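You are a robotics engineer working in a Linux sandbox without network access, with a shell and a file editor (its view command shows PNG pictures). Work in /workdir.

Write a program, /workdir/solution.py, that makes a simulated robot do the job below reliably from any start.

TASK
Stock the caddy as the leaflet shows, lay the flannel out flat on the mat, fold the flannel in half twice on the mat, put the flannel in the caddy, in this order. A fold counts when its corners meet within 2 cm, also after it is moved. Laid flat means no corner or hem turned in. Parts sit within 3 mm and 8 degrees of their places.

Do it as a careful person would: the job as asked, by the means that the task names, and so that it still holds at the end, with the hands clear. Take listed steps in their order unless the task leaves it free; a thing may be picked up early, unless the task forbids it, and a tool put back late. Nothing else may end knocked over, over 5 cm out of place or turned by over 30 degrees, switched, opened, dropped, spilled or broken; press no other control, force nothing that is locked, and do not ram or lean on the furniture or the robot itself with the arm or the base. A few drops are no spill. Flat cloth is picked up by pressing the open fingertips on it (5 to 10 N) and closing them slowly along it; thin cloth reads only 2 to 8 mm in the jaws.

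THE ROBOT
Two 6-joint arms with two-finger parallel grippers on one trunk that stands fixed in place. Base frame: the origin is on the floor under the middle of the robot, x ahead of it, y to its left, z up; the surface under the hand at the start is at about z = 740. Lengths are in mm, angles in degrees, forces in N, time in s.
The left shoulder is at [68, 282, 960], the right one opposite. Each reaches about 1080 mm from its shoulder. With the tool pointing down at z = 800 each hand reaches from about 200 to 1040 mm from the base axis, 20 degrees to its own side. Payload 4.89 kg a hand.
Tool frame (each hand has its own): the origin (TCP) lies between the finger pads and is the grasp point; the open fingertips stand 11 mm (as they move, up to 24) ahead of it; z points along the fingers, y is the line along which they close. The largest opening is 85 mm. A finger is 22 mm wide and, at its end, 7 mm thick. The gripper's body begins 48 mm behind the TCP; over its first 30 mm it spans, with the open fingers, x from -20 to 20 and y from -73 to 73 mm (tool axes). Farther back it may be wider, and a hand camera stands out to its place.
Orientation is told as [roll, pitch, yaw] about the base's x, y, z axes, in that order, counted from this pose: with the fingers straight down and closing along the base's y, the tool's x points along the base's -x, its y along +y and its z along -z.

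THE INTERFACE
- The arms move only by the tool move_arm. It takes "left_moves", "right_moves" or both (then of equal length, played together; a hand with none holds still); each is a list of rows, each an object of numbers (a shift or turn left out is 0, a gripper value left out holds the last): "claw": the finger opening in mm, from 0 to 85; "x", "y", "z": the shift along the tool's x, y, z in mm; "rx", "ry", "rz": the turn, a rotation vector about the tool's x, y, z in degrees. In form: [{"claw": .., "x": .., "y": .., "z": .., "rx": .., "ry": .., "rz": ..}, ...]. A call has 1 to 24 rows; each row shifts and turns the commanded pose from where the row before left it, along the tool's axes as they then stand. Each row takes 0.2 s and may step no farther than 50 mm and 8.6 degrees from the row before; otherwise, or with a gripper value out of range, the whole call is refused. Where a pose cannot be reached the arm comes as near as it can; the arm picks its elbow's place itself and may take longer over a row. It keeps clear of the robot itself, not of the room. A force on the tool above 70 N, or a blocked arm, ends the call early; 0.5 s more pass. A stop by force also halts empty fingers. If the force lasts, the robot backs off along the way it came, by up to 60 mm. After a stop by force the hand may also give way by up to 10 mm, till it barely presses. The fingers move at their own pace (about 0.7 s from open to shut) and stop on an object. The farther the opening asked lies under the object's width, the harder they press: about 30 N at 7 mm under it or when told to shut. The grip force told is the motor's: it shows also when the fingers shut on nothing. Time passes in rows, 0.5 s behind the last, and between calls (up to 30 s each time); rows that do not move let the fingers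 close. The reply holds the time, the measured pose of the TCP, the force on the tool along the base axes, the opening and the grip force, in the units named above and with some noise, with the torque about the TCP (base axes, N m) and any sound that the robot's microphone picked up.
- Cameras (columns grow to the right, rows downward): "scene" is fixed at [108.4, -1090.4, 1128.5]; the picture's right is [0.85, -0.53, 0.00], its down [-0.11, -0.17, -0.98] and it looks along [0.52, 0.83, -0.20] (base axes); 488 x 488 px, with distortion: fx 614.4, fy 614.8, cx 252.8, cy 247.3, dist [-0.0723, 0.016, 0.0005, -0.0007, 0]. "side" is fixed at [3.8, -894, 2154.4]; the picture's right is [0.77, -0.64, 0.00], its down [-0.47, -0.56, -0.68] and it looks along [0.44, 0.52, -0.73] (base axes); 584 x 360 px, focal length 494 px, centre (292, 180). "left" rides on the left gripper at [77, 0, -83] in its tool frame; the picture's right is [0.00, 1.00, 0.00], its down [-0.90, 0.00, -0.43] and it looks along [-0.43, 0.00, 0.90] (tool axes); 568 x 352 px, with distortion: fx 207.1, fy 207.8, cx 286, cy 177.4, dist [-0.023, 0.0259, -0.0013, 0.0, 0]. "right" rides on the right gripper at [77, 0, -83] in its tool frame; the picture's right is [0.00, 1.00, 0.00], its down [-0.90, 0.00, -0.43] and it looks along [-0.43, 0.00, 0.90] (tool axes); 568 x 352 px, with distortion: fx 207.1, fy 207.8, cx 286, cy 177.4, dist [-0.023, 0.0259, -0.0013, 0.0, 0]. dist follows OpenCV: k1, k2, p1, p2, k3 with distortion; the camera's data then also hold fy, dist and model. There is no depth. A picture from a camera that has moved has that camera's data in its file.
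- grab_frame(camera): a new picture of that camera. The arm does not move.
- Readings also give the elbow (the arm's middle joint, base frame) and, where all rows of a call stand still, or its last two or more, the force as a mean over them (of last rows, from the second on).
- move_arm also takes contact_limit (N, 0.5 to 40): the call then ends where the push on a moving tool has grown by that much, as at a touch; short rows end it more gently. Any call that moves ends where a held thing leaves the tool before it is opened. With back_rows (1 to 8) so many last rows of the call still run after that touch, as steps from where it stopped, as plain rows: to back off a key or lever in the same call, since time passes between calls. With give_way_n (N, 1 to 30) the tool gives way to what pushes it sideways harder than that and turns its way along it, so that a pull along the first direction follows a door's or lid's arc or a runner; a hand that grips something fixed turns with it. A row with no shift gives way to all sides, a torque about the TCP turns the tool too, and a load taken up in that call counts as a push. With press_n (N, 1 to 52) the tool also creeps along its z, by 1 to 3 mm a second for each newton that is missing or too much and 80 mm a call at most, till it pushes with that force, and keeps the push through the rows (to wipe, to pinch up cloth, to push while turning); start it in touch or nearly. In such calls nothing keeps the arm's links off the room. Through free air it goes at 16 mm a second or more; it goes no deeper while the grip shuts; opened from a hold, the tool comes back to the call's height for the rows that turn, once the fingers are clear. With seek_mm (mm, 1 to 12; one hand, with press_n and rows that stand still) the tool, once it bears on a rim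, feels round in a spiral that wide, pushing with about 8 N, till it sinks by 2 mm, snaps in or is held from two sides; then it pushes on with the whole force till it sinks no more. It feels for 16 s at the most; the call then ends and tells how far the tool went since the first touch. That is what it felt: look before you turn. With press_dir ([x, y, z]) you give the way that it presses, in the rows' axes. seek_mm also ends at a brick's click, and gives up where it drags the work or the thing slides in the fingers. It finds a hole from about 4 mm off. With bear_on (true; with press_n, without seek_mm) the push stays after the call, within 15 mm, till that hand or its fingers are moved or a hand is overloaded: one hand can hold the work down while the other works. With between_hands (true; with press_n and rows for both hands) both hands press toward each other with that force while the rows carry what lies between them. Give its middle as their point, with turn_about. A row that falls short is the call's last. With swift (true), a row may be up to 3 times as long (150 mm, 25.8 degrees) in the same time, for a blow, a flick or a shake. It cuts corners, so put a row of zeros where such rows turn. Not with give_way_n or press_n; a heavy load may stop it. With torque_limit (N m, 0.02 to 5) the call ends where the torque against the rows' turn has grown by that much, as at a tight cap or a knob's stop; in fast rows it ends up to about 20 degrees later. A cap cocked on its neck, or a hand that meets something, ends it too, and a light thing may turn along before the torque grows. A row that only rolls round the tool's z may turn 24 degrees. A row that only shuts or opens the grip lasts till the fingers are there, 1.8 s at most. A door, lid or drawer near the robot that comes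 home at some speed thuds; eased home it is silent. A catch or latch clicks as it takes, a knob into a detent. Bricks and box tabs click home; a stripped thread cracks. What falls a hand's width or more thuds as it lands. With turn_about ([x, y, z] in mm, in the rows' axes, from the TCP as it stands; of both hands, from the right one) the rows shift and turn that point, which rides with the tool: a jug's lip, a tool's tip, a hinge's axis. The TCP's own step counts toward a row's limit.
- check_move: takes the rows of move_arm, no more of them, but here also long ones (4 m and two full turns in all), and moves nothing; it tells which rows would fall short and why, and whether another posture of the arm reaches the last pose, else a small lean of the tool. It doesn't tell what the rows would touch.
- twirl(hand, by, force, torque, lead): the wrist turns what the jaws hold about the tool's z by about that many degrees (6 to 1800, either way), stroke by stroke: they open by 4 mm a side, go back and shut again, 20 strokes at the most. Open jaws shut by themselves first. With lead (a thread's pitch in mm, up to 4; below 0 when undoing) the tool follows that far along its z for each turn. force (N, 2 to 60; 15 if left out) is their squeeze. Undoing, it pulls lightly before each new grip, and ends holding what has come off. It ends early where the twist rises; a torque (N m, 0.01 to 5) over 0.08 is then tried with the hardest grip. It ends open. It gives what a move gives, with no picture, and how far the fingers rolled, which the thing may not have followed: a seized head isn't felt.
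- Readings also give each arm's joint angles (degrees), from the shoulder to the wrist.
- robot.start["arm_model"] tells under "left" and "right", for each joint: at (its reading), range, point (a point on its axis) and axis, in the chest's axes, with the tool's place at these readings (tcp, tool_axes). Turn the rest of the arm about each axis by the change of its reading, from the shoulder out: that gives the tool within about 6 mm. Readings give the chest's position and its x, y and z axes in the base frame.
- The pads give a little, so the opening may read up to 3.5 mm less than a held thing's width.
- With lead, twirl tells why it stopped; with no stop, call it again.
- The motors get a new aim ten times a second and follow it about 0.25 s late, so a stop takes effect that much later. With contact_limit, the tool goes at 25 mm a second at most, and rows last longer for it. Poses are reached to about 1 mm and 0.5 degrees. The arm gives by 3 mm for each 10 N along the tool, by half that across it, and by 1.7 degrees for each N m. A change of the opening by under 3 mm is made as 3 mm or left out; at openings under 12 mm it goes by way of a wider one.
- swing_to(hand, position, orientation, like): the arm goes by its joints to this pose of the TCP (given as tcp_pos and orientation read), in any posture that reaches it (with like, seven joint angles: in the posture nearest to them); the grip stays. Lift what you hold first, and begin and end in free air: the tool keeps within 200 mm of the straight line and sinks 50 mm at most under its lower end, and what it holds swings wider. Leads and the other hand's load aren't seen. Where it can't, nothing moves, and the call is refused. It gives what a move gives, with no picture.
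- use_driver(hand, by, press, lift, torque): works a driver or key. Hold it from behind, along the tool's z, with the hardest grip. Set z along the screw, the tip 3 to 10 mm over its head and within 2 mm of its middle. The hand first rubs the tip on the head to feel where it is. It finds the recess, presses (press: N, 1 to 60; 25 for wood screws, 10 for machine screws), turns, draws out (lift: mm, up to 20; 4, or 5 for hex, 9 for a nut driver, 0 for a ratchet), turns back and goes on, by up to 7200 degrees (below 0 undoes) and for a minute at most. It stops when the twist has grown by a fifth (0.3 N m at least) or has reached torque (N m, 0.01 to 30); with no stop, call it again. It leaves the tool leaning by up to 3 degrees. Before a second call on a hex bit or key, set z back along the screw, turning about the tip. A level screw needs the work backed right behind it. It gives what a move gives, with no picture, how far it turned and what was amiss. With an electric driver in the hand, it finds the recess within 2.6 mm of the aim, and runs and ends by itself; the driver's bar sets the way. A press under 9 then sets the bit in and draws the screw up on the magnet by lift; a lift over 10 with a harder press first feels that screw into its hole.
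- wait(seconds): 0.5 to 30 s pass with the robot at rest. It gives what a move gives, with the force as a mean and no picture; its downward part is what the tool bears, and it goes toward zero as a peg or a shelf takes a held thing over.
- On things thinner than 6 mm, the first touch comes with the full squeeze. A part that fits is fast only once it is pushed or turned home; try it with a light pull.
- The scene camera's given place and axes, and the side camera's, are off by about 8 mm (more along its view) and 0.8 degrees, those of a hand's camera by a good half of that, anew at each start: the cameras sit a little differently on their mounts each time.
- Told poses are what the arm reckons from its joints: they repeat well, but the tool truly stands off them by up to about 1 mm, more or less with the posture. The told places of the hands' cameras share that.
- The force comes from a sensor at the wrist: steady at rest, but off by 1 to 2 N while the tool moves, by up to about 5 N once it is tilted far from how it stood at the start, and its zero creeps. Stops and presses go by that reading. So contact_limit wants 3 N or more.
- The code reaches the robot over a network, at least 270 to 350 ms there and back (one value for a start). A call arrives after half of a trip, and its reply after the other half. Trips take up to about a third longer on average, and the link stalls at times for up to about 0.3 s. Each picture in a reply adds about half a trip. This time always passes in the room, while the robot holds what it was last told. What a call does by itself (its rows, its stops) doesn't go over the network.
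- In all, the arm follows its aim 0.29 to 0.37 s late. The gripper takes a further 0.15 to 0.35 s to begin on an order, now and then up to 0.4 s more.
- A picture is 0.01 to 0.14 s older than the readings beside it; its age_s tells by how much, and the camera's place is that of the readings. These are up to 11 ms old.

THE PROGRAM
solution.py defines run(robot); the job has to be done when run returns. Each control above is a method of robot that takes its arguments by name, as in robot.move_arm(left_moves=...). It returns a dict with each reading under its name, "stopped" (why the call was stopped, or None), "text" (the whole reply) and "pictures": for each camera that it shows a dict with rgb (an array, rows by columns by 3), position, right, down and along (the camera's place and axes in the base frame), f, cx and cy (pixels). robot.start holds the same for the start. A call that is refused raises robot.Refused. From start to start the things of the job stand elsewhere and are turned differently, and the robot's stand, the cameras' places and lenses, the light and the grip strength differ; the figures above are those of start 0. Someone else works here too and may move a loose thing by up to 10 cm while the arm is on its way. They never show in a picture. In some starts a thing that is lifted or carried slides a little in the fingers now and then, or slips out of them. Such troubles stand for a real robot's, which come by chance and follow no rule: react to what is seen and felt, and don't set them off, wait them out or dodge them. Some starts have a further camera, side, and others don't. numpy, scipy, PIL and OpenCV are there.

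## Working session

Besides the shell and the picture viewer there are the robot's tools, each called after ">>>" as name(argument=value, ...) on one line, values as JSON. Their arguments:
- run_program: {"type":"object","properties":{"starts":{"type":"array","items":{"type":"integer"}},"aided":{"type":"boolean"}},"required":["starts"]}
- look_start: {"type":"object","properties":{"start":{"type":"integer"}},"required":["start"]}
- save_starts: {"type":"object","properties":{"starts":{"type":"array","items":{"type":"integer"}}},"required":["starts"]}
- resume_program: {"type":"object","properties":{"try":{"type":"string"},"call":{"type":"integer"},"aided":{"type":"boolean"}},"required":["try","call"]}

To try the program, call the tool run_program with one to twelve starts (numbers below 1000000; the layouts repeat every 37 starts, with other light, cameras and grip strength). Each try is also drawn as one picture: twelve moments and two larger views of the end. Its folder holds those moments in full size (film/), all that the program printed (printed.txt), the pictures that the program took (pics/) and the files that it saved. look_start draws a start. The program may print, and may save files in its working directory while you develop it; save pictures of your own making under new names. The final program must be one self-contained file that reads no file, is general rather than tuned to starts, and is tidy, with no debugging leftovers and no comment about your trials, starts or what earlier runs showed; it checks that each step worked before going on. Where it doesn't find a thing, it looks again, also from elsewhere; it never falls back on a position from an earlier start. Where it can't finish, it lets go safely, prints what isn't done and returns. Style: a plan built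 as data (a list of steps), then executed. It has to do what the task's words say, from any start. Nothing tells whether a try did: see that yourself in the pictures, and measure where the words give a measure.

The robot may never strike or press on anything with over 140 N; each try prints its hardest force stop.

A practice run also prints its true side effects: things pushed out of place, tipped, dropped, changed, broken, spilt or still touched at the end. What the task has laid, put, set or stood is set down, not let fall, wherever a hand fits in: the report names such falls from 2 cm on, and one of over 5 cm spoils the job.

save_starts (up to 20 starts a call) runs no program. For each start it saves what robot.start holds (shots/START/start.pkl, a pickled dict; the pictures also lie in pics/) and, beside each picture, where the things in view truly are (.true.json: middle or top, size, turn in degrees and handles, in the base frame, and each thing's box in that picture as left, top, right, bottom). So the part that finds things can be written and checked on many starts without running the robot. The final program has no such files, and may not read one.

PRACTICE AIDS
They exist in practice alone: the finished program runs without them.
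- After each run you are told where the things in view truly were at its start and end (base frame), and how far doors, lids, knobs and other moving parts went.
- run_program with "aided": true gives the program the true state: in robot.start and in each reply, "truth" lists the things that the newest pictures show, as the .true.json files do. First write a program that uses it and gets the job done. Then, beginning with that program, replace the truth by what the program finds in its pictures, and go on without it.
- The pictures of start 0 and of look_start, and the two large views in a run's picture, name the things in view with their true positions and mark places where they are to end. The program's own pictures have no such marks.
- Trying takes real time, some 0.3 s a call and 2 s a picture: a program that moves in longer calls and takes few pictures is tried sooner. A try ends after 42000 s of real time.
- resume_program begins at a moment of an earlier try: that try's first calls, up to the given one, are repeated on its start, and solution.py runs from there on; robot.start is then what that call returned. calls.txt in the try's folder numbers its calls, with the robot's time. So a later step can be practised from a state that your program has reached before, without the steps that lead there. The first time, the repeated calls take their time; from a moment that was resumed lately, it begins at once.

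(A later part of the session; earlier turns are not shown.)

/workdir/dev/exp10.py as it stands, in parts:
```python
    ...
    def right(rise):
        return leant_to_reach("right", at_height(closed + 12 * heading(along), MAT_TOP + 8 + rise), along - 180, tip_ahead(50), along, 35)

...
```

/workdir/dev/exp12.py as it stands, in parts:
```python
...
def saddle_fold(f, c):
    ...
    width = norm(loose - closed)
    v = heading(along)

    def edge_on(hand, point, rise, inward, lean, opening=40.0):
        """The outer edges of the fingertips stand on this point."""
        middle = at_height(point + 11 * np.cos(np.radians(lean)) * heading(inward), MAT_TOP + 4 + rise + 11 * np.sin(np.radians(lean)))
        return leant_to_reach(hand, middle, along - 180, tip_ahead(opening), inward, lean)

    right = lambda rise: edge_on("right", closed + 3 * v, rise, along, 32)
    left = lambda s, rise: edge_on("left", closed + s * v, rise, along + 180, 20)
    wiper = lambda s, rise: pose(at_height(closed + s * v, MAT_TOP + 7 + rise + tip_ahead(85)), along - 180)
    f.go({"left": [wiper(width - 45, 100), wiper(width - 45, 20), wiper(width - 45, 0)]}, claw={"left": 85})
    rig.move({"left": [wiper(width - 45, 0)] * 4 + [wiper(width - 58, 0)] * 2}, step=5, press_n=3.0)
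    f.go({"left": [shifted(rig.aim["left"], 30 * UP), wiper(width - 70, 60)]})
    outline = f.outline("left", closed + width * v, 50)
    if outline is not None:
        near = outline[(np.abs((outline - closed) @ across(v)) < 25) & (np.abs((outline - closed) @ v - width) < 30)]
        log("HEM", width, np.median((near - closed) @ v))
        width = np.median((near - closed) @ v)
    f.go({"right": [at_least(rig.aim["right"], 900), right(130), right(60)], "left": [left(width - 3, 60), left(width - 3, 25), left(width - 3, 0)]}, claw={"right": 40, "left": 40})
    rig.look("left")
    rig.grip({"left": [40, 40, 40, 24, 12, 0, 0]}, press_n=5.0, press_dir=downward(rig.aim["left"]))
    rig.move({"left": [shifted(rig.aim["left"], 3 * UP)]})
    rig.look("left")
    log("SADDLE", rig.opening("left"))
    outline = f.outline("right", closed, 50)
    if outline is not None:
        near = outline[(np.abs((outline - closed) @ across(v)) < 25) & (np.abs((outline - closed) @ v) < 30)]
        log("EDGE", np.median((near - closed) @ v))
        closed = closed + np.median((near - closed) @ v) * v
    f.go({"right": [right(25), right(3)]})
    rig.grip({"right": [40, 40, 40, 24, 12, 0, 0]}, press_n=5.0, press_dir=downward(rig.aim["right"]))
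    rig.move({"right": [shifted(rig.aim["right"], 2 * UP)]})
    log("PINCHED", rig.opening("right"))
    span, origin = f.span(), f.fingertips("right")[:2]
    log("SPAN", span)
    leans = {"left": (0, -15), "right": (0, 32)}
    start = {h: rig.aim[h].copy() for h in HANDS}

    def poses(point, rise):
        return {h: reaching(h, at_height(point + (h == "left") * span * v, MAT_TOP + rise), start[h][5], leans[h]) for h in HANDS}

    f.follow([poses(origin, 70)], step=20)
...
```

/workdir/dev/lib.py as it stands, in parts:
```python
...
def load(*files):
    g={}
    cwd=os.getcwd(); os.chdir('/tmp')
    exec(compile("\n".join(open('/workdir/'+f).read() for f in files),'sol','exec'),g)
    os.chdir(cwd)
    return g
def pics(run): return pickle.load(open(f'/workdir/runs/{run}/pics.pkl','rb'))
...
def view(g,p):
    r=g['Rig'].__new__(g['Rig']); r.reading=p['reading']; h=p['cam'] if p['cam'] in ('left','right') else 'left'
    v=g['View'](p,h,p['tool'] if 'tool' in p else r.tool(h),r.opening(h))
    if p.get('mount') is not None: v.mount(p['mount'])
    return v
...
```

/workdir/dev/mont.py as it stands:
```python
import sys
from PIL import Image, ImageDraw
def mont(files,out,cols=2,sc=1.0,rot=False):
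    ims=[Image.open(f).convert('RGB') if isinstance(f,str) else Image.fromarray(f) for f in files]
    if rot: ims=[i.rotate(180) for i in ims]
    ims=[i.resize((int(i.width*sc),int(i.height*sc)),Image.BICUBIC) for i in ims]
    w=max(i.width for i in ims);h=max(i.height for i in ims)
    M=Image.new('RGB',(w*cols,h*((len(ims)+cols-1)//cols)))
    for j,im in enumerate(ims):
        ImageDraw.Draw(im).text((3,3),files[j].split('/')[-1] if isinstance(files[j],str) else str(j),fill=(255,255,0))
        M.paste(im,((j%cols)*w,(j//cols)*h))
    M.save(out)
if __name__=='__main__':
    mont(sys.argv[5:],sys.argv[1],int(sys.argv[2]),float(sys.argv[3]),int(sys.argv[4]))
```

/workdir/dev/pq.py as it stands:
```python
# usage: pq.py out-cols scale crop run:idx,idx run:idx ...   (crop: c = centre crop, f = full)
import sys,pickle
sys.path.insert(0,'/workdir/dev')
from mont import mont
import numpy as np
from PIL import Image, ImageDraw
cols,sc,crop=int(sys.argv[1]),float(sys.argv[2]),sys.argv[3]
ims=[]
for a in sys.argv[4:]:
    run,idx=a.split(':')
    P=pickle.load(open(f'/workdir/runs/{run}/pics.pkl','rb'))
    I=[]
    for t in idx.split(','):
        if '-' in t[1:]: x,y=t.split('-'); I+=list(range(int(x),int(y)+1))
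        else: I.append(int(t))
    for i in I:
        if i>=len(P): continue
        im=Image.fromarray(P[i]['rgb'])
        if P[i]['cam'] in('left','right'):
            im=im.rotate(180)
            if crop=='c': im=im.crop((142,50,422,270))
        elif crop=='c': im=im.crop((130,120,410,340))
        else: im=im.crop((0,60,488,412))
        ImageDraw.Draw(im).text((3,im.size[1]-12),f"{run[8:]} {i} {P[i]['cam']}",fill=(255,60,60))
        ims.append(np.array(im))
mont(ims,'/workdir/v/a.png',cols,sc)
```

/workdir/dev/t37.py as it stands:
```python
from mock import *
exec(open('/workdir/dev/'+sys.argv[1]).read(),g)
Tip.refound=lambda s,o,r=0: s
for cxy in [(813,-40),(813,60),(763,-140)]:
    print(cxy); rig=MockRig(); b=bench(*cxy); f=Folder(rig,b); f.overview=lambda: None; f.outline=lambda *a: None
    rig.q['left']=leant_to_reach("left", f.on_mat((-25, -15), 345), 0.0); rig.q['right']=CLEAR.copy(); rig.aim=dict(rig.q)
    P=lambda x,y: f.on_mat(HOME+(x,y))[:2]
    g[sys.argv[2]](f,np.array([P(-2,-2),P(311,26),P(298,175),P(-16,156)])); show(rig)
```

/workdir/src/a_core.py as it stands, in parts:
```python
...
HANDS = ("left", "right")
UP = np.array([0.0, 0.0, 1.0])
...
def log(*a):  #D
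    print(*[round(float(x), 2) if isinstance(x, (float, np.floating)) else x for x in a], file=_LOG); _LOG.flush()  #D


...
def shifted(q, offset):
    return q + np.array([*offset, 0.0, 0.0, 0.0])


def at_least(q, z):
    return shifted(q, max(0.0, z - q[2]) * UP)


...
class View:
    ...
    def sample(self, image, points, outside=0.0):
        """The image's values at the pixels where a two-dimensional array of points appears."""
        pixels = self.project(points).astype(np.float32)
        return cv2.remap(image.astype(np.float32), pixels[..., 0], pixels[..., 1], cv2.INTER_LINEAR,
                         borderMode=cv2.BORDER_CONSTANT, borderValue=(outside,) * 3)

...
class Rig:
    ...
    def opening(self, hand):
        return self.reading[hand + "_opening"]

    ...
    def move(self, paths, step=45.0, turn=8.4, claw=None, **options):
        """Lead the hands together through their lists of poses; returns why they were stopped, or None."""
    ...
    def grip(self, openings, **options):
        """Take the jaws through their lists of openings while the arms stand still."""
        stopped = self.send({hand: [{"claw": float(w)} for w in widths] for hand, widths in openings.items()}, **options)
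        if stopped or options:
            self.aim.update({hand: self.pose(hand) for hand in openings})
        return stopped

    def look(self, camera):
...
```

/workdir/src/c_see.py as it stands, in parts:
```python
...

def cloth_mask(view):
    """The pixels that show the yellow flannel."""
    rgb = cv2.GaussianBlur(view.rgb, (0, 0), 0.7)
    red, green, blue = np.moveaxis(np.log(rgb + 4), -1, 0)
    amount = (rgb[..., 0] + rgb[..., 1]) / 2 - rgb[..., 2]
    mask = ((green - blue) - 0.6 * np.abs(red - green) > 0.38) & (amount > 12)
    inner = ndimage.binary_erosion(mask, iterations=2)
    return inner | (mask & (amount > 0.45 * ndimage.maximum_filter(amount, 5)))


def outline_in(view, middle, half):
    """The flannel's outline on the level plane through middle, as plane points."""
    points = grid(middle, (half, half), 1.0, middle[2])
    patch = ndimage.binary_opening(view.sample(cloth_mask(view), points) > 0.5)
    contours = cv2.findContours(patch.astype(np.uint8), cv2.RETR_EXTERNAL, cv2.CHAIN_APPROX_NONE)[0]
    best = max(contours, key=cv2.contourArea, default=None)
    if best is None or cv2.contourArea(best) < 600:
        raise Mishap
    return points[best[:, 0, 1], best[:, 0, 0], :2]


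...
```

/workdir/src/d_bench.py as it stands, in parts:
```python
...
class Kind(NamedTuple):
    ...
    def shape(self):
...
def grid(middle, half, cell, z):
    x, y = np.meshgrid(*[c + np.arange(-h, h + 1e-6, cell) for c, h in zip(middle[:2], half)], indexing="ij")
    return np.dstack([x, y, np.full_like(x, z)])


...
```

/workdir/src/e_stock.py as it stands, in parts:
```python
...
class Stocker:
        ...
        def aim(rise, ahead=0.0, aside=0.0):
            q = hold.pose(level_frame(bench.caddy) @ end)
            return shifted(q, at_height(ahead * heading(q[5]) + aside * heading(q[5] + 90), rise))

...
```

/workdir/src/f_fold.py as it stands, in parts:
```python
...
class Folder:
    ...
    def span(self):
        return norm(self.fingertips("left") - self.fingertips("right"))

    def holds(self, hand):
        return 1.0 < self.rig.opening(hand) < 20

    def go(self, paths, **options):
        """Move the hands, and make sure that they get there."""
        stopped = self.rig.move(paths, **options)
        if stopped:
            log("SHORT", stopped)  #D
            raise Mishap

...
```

View /workdir/v/a.png

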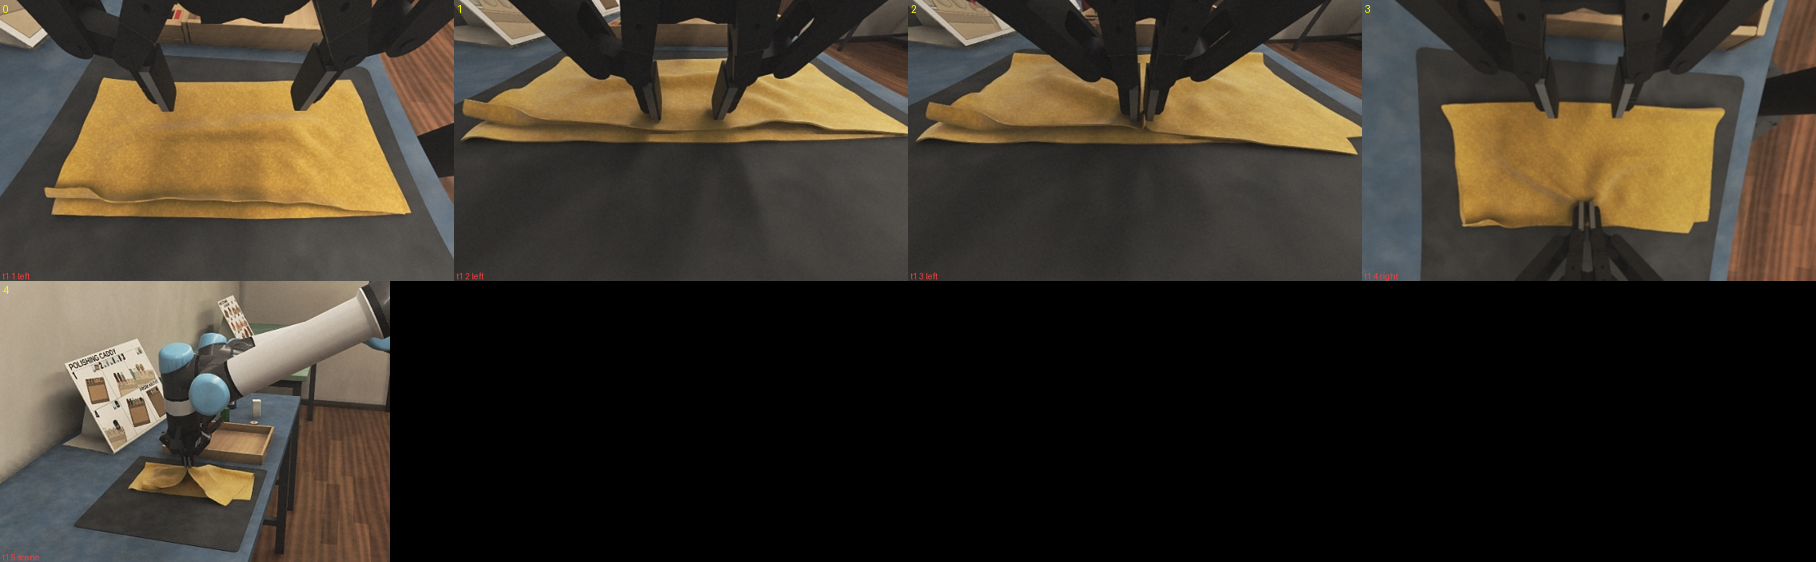

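```bash
cd /workdir/dev; cat lib.py; cat > t38.py <<'E'
from lib import *
import numpy as np, cv2
g=load('src/a_core.py','src/b_fit.py','src/d_bench.py','src/c_see.py'); globals().update(g)
P=pics('033_start1'); ims=[]
for i in (0,1,2,4):
    v=view(g,P[i]); m=np.array([816,301.]); pts=grid(m,(60,180),0.25,743.)
    im=np.clip(v.sample(v.rgb,pts)*1.3,0,255).astype(np.uint8); mk=v.sample(cloth_mask(v),pts)>0.5
    e=mk^ndimage.binary_erosion(mk); im[e]=(255,0,0)
    print(pts.shape, pts[0,0],pts[-1,-1], v.position)
    ims.append(im[:, 520:920] if im.shape[1]>900 else im[520:920])
mont(ims,'/workdir/v/a.png',4,1.0)
E
python t38.py
```

```text
import os,sys,pickle
sys.path.insert(0,'/workdir/dev')
from mont import mont
def load(*files):
    g={}
    cwd=os.getcwd(); os.chdir('/tmp')
    exec(compile("\n".join(open('/workdir/'+f).read() for f in files),'sol','exec'),g)
    os.chdir(cwd)
    return g
def pics(run): return pickle.load(open(f'/workdir/runs/{run}/pics.pkl','rb'))
def corners(p):
    import numpy as np
    return np.array([t for t in p['truth'] if t['name']=='flannel'][0]['own_corners'])
def view(g,p):
    r=g['Rig'].__new__(g['Rig']); r.reading=p['reading']; h=p['cam'] if p['cam'] in ('left','right') else 'left'
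    v=g['View'](p,h,p['tool'] if 'tool' in p else r.tool(h),r.opening(h))
    if p.get('mount') is not None: v.mount(p['mount'])
    return v
def true(P):
    T={}
    for p in P:
        for t in p['truth'] or []: T.setdefault(t['name'],[]); (t not in T[t['name']]) and T[t['name']].append(t)
    return T
(481, 1441, 3) [756. 121. 743.] [876. 481. 743.] [ 731.4  295.4 1172.3]
(481, 1441, 3) [756. 121. 743.] [876. 481. 743.] [820.7 304.5 902.5]
(481, 1441, 3) [756. 121. 743.] [876. 481. 743.] [814.3 384.3 824.6]
(481, 1441, 3) [756. 121. 743.] [876. 481. 743.] [826.8 169.8 941.9]
```

View /workdir/v/a.png

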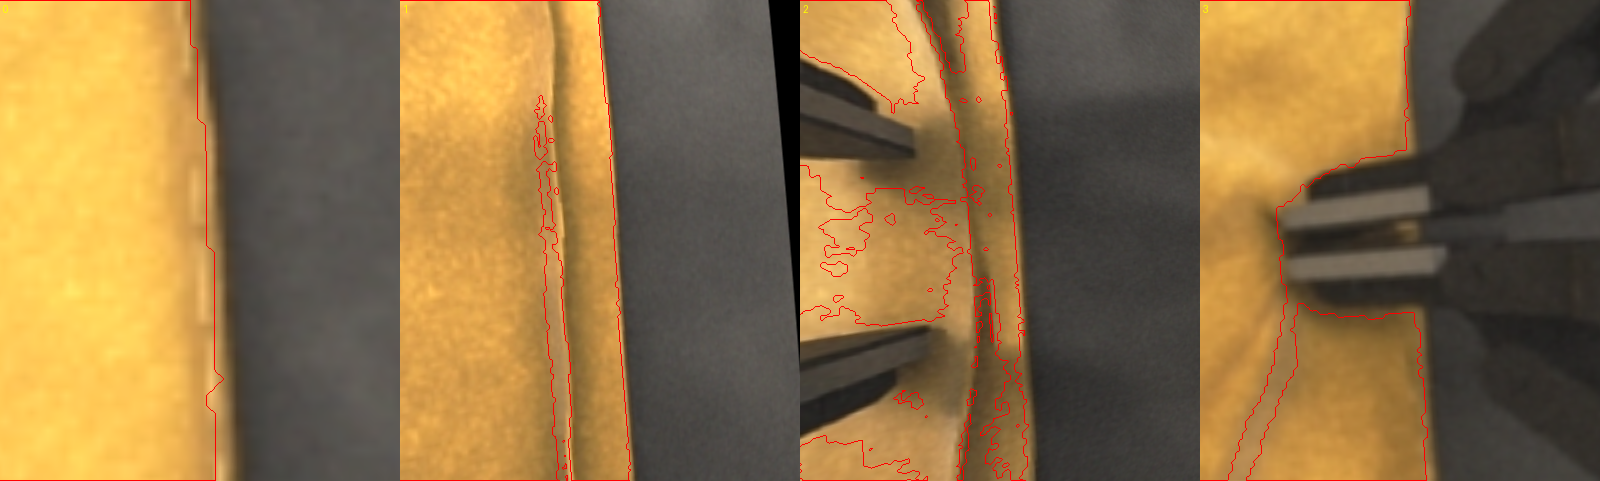

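```bash
cd /workdir/dev; cat > t39.py <<'E'
from lib import *
import numpy as np, cv2
ims=[]
for r,i in [('033_start1',2),('033_start1',4),('021_start0',-3),('021_start13',-3),('021_start15',-4),('021_start18',-5),('021_start24',-3),('021_start3',-6),('021_start5',-7),('021_start6',-3),('021_start8',-4),('021_start9',-3)]:
    P=[p for p in pics(r)]
    if i<0: P=[p for p in P if p['cam']!='scene']
    rgb=cv2.GaussianBlur(P[i]['rgb'].astype(np.float32),(0,0),0.7)[::-1,::-1]
    R,G,B=np.moveaxis(np.log(rgb+4),-1,0)
    m=(G-B)-0.6*np.abs(R-G); m2=(G-B)-1.0*np.abs(R-G)
    col=cv2.applyColorMap(np.clip((m2+0.2)/0.8*255,0,255).astype(np.uint8),cv2.COLORMAP_TURBO)[...,::-1]
    ims+= [P[i]['rgb'][::-1,::-1],col]
mont(ims,'/workdir/v/a.png',6,0.55)
E
python t39.py
```

```text
(no output)
```

View /workdir/v/a.png

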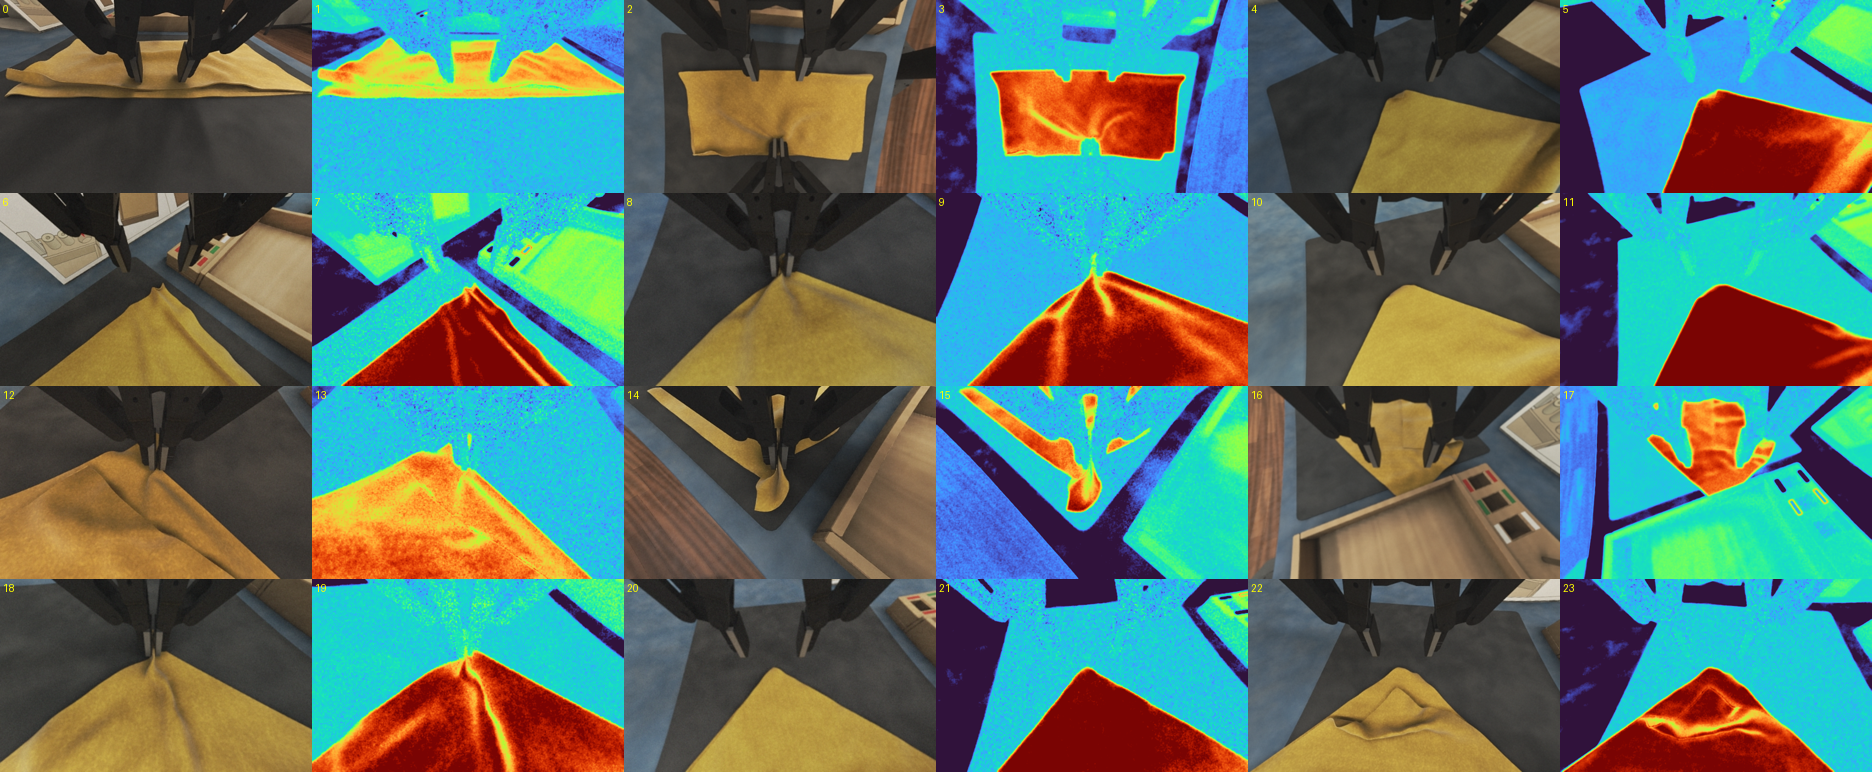

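```bash
cd /workdir; python - <<'E'
s=open('src/c_see.py').read()
a=s.index('def cloth_mask'); b=s.index('def outline_in')
s=s[:a]+'''def cloth_mask(view):
    """The pixels that show the flannel: those that are plainly yellow, and the warm ones beside them, where it shines."""
    rgb = cv2.GaussianBlur(view.rgb, (0, 0), 0.7) + 4
    logs = np.log(rgb)
    rgb /= np.exp(np.median((logs - logs[..., 1:2])[np.ptp(logs, axis=-1) < 0.3], axis=0))
    red, green, blue = np.moveaxis(np.log(rgb), -1, 0)
    amount = (rgb[..., 0] + rgb[..., 1]) / 2 - rgb[..., 2]
    yellow = ndimage.binary_opening(((green - blue) - 0.6 * np.abs(red - green) > 0.36) & (amount > 12))
    warm = (green - blue > 0.18) & (red - blue > 0.25) & (amount > 10)
    mask = ndimage.binary_dilation(yellow, iterations=8, mask=warm)
    inner = ndimage.binary_erosion(mask, iterations=2)
    return inner | (mask & (amount > 0.45 * ndimage.maximum_filter(amount, 5)))


'''+s[b:]
open('src/c_see.py','w').write(s)
s=open('dev/t39.py').read()
s=s.replace("ims=[]","g=load('src/a_core.py','src/b_fit.py','src/d_bench.py','src/c_see.py'); globals().update(g)\nims=[]",1)
s=s.replace("ims+= [P[i]['rgb'][::-1,::-1],col]","v=view(g,P[i]); mk=cloth_mask(v); im=P[i]['rgb'].copy(); im[mk^ndimage.binary_erosion(mk)]=(255,0,255); ims.append(im[::-1,::-1])").replace("6,0.55","4,0.85")
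open('dev/t39.py','w').write(s)
E
cd dev; python t39.py
```

```text
(no output)
```

View /workdir/v/a.png

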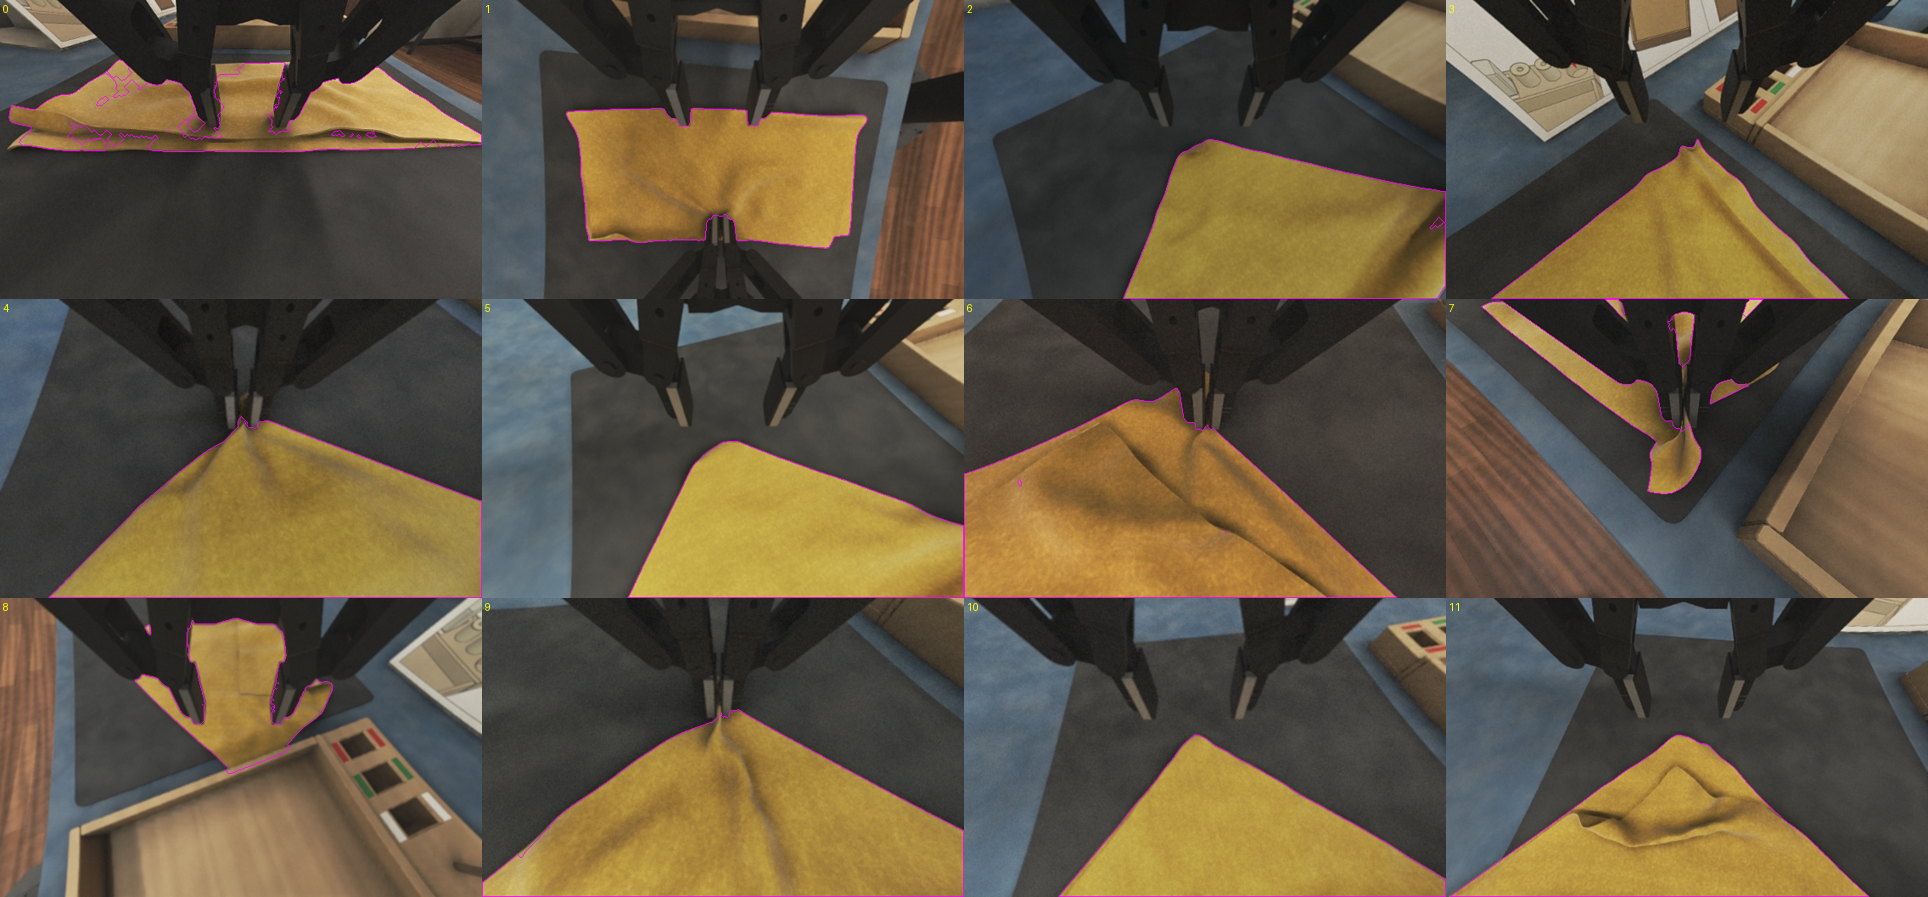

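```bash
cd /workdir; sed -i 's/np.abs(red - green) > 0.36/np.abs(red - green) > 0.32/' src/c_see.py; sed -i 's/closed + 3 \* v, rise, along, 32/closed + 7 * v, rise, along, 32/; s/width - 3, /width - 4, /g' dev/exp12.py; dev/build.sh src/a_core.py src/b_fit.py src/d_bench.py src/c_see.py src/e_stock.py src/f_fold.py dev/exp12.py
```

```text
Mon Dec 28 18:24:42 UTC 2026
```

>>> resume_program(try="027_start1", call=74, aided=true)

```text
start 1: the program ran to its end; ended at 203 s after 18 calls; force stops 0; side effects: pk flannel is still touched; picture: runs/034_start1/film.png
truly, at the start (base frame, mm): red compound stick middle [997.0, -211.0, 771.0], turned 40.0 degrees; green compound stick middle [843.0, -218.0, 771.0], turned 55.0 degrees; white compound stick middle [751.0, -326.0, 771.0], turned 105.0 degrees; felt drum middle [999.0, -302.0, 754.0], turned 20.0 degrees; felt drum middle [736.0, -191.0, 754.0], turned 3.0 degrees; polish pot middle [859.0, -400.0, 764.0], turned 156.0 degrees; flannel middle [847.0, 331.0, 765.0], its own corners [[851.0, 435.0, 763.0], [825.0, 343.0, 743.0], [818.0, 210.0, 743.0], [904.0, 341.0, 743.0]], 18% lying open; mat top [833.0, 305.0, 742.0], turned -90.0 degrees; caddy top [781.0, -40.0, 746.0], turned -90.0 degrees
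truly, at the end (base frame, mm): red compound stick middle [997.0, -211.0, 771.0], turned 40.0 degrees; green compound stick middle [843.0, -218.0, 771.0], turned 55.0 degrees; white compound stick middle [751.0, -326.0, 771.0], turned 105.0 degrees; felt drum middle [999.0, -302.0, 754.0], turned 20.0 degrees; felt drum middle [736.0, -191.0, 754.0], turned 3.0 degrees; polish pot middle [859.0, -400.0, 764.0], turned 156.0 degrees; flannel middle [823.0, 224.0, 764.0], its own corners [[690.0, 282.0, 745.0], [942.0, 290.0, 759.0], [947.0, 310.0, 743.0], [687.0, 283.0, 743.0]], 41% lying open; mat top [833.0, 305.0, 742.0], turned -90.0 degrees; caddy top [781.0, -40.0, 746.0], turned -90.0 degrees; polishing caddy middle [813.0, -40.0, 764.0], turned -90.0 degrees; caddy leaflet middle [1171.0, -107.0, 873.0], turned -98.0 degrees
```

```bash
cd /workdir; grep -vE "^   t " runs/034_start1/log.txt | cut -c1-160; python dev/pq.py 4 0.8 f 034_start1:1-12
```

```text
calibration 1 [0, 0, 0, 0, 0, 0, 0, 0, 0, 0, 0, 0, 831.4643269681391, 303.7782325728117, -0.13887292517053487]
OVERVIEW
   pic 0 left [[661, 290, 744], [971, 299, 764], [972, 315, 743], [659, 287, 743]] 764.0 0.5
SQUARE [[672.0, 135.0], [986.0, 163.0], [976.0, 318.0], [658.0, 292.0]]
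   ASTRAY left [ 1.8  0.4 -4.8  0.   0.  -0. ] ["left joints allow a turn about the tool's z of: [90.0, -250.0]"]
   pic 1 left [[666, 289, 745], [969, 295, 763], [971, 315, 743], [659, 287, 743]] 763.0 0.51
HEM 156.51 156.65
   pic 2 left [[666, 289, 745], [967, 295, 766], [971, 315, 743], [659, 287, 743]] 766.0 0.51
   pic 3 left [[676, 299, 744], [948, 306, 767], [957, 324, 743], [671, 297, 743]] 767.0 0.48
SADDLE 0.9
   pic 4 right [[676, 299, 744], [948, 306, 767], [957, 324, 743], [671, 297, 743]] 767.0 0.48
EDGE 2.04
PINCHED 1.9
SPAN 122.15
LOST
MISHAP run:1690 < saddle_fold:1663 < follow:1375 < carry:1283

   pic 5 scene [[690, 282, 745], [942, 290, 759], [947, 310, 743], [687, 283, 743]] 814.0 0.41
```

View /workdir/v/a.png

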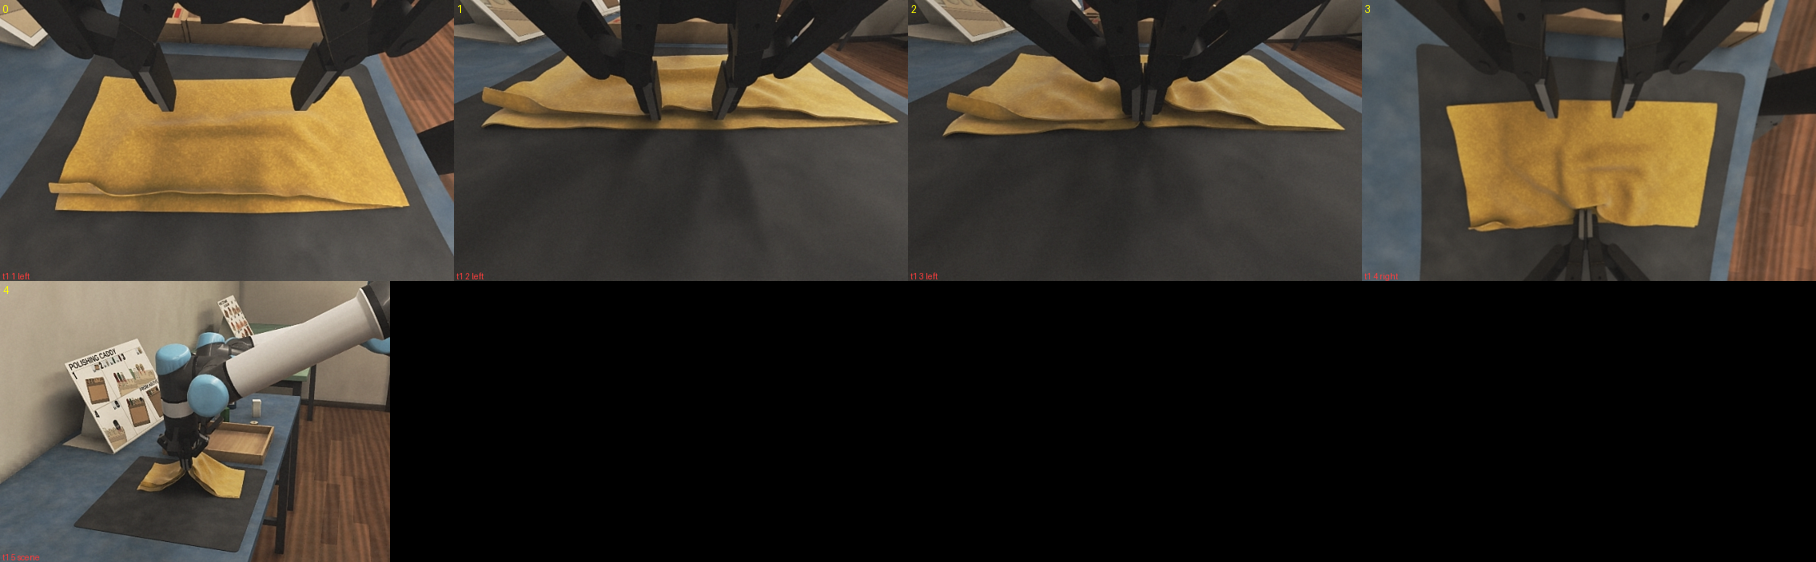

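```bash
cd /workdir; grep -E "^   t " runs/034_start1/log.txt | tail -6 | cut -c1-220; sed -i 's/return 1.0 < self.rig.opening(hand) < 20/return 0.45 < self.rig.opening(hand) < 20/' src/f_fold.py; dev/build.sh src/a_core.py src/b_fit.py src/d_bench.py src/c_see.py src/e_stock.py src/f_fold.py dev/exp12.py
```

```text
   t 182.4 w 37 n 7 {'press_n': 5.0, 'press_dir': [0.3417482700374541, -0.0035845597792355053, 0.939784693883443]}  L [817.1 299.4 769.4   2.2 -19.9 -85. ] F[0.5 0.7 4.6] o1.2 g29.8
   t 183.6 w 14 n 1   L [816.1 299.3 769.7   2.1 -19.8 -85. ] F[ 0.9  0.7 -0.8] o0.9 g29.9
   t 186.1 w 19 n 2   R [828.9 155.9 773.4  -2.8  31.9 -84.9] F[ 0.3 -0.7  1. ] o40.3 g0.2
   t 198.5 w 220 n 7 {'press_n': 5.0, 'press_dir': [-0.529919264233205, -7.010802186137929e-17, 0.8480480961564261]}  R [828.9 156.2 769.5  -2.2  32.2 -85.2] F[2.2 0.5 5.2] o3.7 g5.4
   t 200.4 w 36 n 1   R [828.4 156.2 770.1  -2.4  32.2 -85.3] F[ 0.5 -0.1  1.5] o1.9 g29.4
   t 202.3 w 31 n 4   L [818.  296.8 834.7  -0.3 -15.  -85.1] F[ 0.6  0.2 -1.7] o0.9 g29.7 R [828.3 156.3 831.2  -0.7  31.6 -84.9] F[ 0.1 -1.   0.3] o1.9 g30.5
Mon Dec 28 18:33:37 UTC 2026
```

>>> resume_program(try="027_start1", call=74, aided=true)

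```text
start 1: the program ran to its end; ended at 198 s after 18 calls; force stops 0; side effects: pk flannel is still touched; picture: runs/035_start1/film.png
truly, at the start (base frame, mm): red compound stick middle [997.0, -211.0, 771.0], turned 40.0 degrees; green compound stick middle [843.0, -218.0, 771.0], turned 55.0 degrees; white compound stick middle [751.0, -326.0, 771.0], turned 105.0 degrees; felt drum middle [999.0, -302.0, 754.0], turned 20.0 degrees; felt drum middle [736.0, -191.0, 754.0], turned 3.0 degrees; polish pot middle [859.0, -400.0, 764.0], turned 156.0 degrees; flannel middle [847.0, 331.0, 765.0], its own corners [[851.0, 435.0, 763.0], [825.0, 343.0, 743.0], [818.0, 210.0, 743.0], [904.0, 341.0, 743.0]], 18% lying open; mat top [833.0, 305.0, 742.0], turned -90.0 degrees; caddy top [781.0, -40.0, 746.0], turned -90.0 degrees
truly, at the end (base frame, mm): red compound stick middle [997.0, -211.0, 771.0], turned 40.0 degrees; green compound stick middle [843.0, -218.0, 771.0], turned 55.0 degrees; white compound stick middle [751.0, -326.0, 771.0], turned 105.0 degrees; felt drum middle [999.0, -302.0, 754.0], turned 20.0 degrees; felt drum middle [736.0, -191.0, 754.0], turned 3.0 degrees; polish pot middle [859.0, -400.0, 764.0], turned 156.0 degrees; flannel middle [821.0, 240.0, 762.0], its own corners [[701.0, 313.0, 744.0], [936.0, 316.0, 759.0], [933.0, 333.0, 743.0], [695.0, 311.0, 743.0]], 41% lying open; mat top [833.0, 305.0, 742.0], turned -90.0 degrees; caddy top [781.0, -40.0, 746.0], turned -90.0 degrees; polishing caddy middle [813.0, -40.0, 764.0], turned -90.0 degrees; caddy leaflet middle [1171.0, -107.0, 873.0], turned -98.0 degrees
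```

```bash
cd /workdir; grep -vE "^   t " runs/035_start1/log.txt | cut -c1-160; python dev/pq.py 4 0.8 f 035_start1:3-12
```

```text
calibration 1 [0, 0, 0, 0, 0, 0, 0, 0, 0, 0, 0, 0, 831.4643269681391, 303.7782325728117, -0.13887292517053487]
OVERVIEW
   pic 0 left [[661, 290, 744], [971, 299, 764], [972, 315, 743], [659, 287, 743]] 764.0 0.5
SQUARE [[672.0, 135.0], [986.0, 163.0], [976.0, 318.0], [658.0, 292.0]]
   ASTRAY left [ 1.7  0.2 -4.8  0.   0.  -0. ] ["left joints allow a turn about the tool's z of: [90.0, -250.0]"]
   pic 1 left [[666, 289, 745], [969, 295, 763], [971, 315, 743], [659, 287, 743]] 763.0 0.51
HEM 156.51 156.48
   pic 2 left [[666, 289, 745], [967, 295, 766], [971, 315, 743], [659, 287, 743]] 766.0 0.51
   pic 3 left [[680, 300, 744], [954, 303, 766], [957, 324, 743], [673, 298, 743]] 766.0 0.48
SADDLE 3.7
   pic 4 right [[680, 300, 744], [954, 303, 766], [957, 324, 743], [673, 298, 743]] 766.0 0.48
EDGE -0.97
PINCHED 0.0
SPAN 123.67
LOST
MISHAP run:1690 < saddle_fold:1663 < follow:1375 < carry:1283

   pic 5 scene [[701, 313, 744], [936, 316, 759], [933, 333, 743], [695, 311, 743]] 825.0 0.41
```

View /workdir/v/a.png

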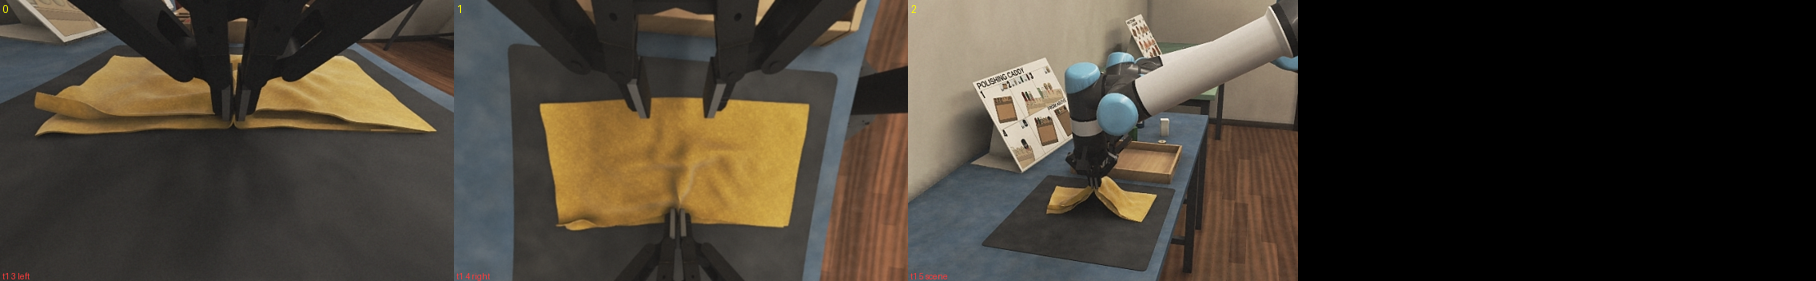

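```bash
cd /workdir; python - <<'E'
s=open('dev/exp12.py').read()
a=s.index('    f.go({"right": [at_least'); b=s.index('    span, origin = f.span()')
new='''    f.go({"right": [at_least(rig.aim["right"], 900), right(130), right(25), right(2)], "left": [left(width - 3, 60)] * 2 + [left(width - 3, 25), left(width - 3, -1)]}, claw={"right": 44, "left": 44})
    rig.look("left")
    rig.grip(dict.fromkeys(HANDS, [44, 44, 44, 26, 13, 0, 0]), press_n=5.5)
    rig.move({h: [shifted(rig.aim[h], 3 * UP)] for h in HANDS})
    rig.look("left"); rig.look("right")
    log("SADDLE", rig.opening("left"), rig.opening("right"))
'''
s=s[:a]+new+s[b:]
s=s.replace("closed + 7 * v","closed + 9 * v").replace("opening=40.0","opening=44.0")
open('dev/exp12.py','w').write(s)
E
cd dev; python t37.py exp12.py saddle_fold -v | head -2; cd ..; dev/build.sh src/a_core.py src/b_fit.py src/d_bench.py src/c_see.py src/e_stock.py src/f_fold.py dev/exp12.py
```

```text
(813, -40)
    gap 73 spare 13 roll 114 reg 0.86 lean 34 rows 88 caddy 31 low 0
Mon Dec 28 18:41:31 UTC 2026
```

>>> resume_program(try="027_start1", call=74, aided=true)

```text
start 1: the program ran to its end; ended at 213 s after 27 calls; force stops 0; side effects: none; picture: runs/036_start1/film.png
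truly, at the start (base frame, mm): red compound stick middle [997.0, -211.0, 771.0], turned 40.0 degrees; green compound stick middle [843.0, -218.0, 771.0], turned 55.0 degrees; white compound stick middle [751.0, -326.0, 771.0], turned 105.0 degrees; felt drum middle [999.0, -302.0, 754.0], turned 20.0 degrees; felt drum middle [736.0, -191.0, 754.0], turned 3.0 degrees; polish pot middle [859.0, -400.0, 764.0], turned 156.0 degrees; flannel middle [847.0, 331.0, 765.0], its own corners [[851.0, 435.0, 763.0], [825.0, 343.0, 743.0], [818.0, 210.0, 743.0], [904.0, 341.0, 743.0]], 18% lying open; mat top [833.0, 305.0, 742.0], turned -90.0 degrees; caddy top [781.0, -40.0, 746.0], turned -90.0 degrees
truly, at the end (base frame, mm): red compound stick middle [997.0, -211.0, 771.0], turned 40.0 degrees; green compound stick middle [843.0, -218.0, 771.0], turned 55.0 degrees; white compound stick middle [751.0, -326.0, 771.0], turned 105.0 degrees; felt drum middle [999.0, -302.0, 754.0], turned 20.0 degrees; felt drum middle [736.0, -191.0, 754.0], turned 3.0 degrees; polish pot middle [859.0, -400.0, 764.0], turned 156.0 degrees; flannel middle [742.0, 231.0, 752.0], its own corners [[789.0, 310.0, 743.0], [795.0, 298.0, 766.0], [815.0, 304.0, 743.0], [807.0, 315.0, 746.0]], 25% lying open; mat top [833.0, 305.0, 742.0], turned -90.0 degrees; caddy top [781.0, -40.0, 746.0], turned -90.0 degrees; polishing caddy middle [813.0, -40.0, 764.0], turned -90.0 degrees
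```

```bash
cd /workdir; grep -vE "^   t " runs/036_start1/log.txt | cut -c1-160; grep press_n runs/036_start1/log.txt | cut -c1-250; python dev/pq.py 4 0.8 f 036_start1:2-12
```

```text
calibration 1 [0, 0, 0, 0, 0, 0, 0, 0, 0, 0, 0, 0, 831.4643269681391, 303.7782325728117, -0.13887292517053487]
OVERVIEW
   pic 0 left [[661, 290, 744], [971, 299, 764], [972, 315, 743], [659, 287, 743]] 764.0 0.5
SQUARE [[672.0, 135.0], [986.0, 163.0], [976.0, 318.0], [658.0, 292.0]]
   ASTRAY left [ 1.7  0.2 -4.8  0.   0.  -0. ] ["left joints allow a turn about the tool's z of: [90.0, -250.0]"]
   pic 1 left [[666, 289, 745], [969, 295, 763], [971, 315, 743], [659, 287, 743]] 763.0 0.51
HEM 156.51 156.48
   pic 2 left [[666, 289, 745], [967, 295, 765], [971, 315, 743], [659, 287, 743]] 765.0 0.51
   pic 3 left [[677, 291, 745], [942, 302, 769], [955, 324, 743], [673, 292, 743]] 769.0 0.46
   pic 4 right [[677, 291, 745], [942, 302, 769], [955, 324, 743], [673, 292, 743]] 769.0 0.46
SADDLE 1.9 1.9
SPAN 118.93
   pic 5 left [[705, 301, 744], [925, 305, 759], [935, 322, 743], [696, 298, 743]] 825.0 0.39
   pic 6 scene [[806, 313, 777], [848, 302, 790], [811, 300, 763], [810, 312, 761]] 919.0 0.09
   pic 7 left [[805, 313, 777], [848, 302, 790], [810, 300, 763], [809, 312, 761]] 919.0 0.09
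   pic 8 left [[789, 310, 743], [798, 297, 769], [815, 303, 743], [807, 315, 747]] 773.0 0.24
   pic 9 right [[789, 310, 743], [798, 297, 769], [815, 303, 743], [807, 315, 747]] 773.0 0.24
OVERVIEW
   pic 10 left [[789, 310, 743], [795, 298, 766], [815, 304, 743], [807, 315, 746]] 769.0 0.25
   t 170.7 w 18 n 8 {'press_n': 3.0}  L [822.1 247.6 754.6   0.    0.  -85. ] F[0.  3.5 3.8] o85.2 g0.0
   t 187.8 w 97 n 7 {'press_n': 5.5}  L [817.1 298.5 769.3   1.8 -19.6 -85.2] F[-1.   0.5  5.2] o3.7 g3.5 R [828.6 159.1 769.4  -2.8  32.1 -84.8] F[ 0.2 -0.8  6.2] o1.9 g29.7
```

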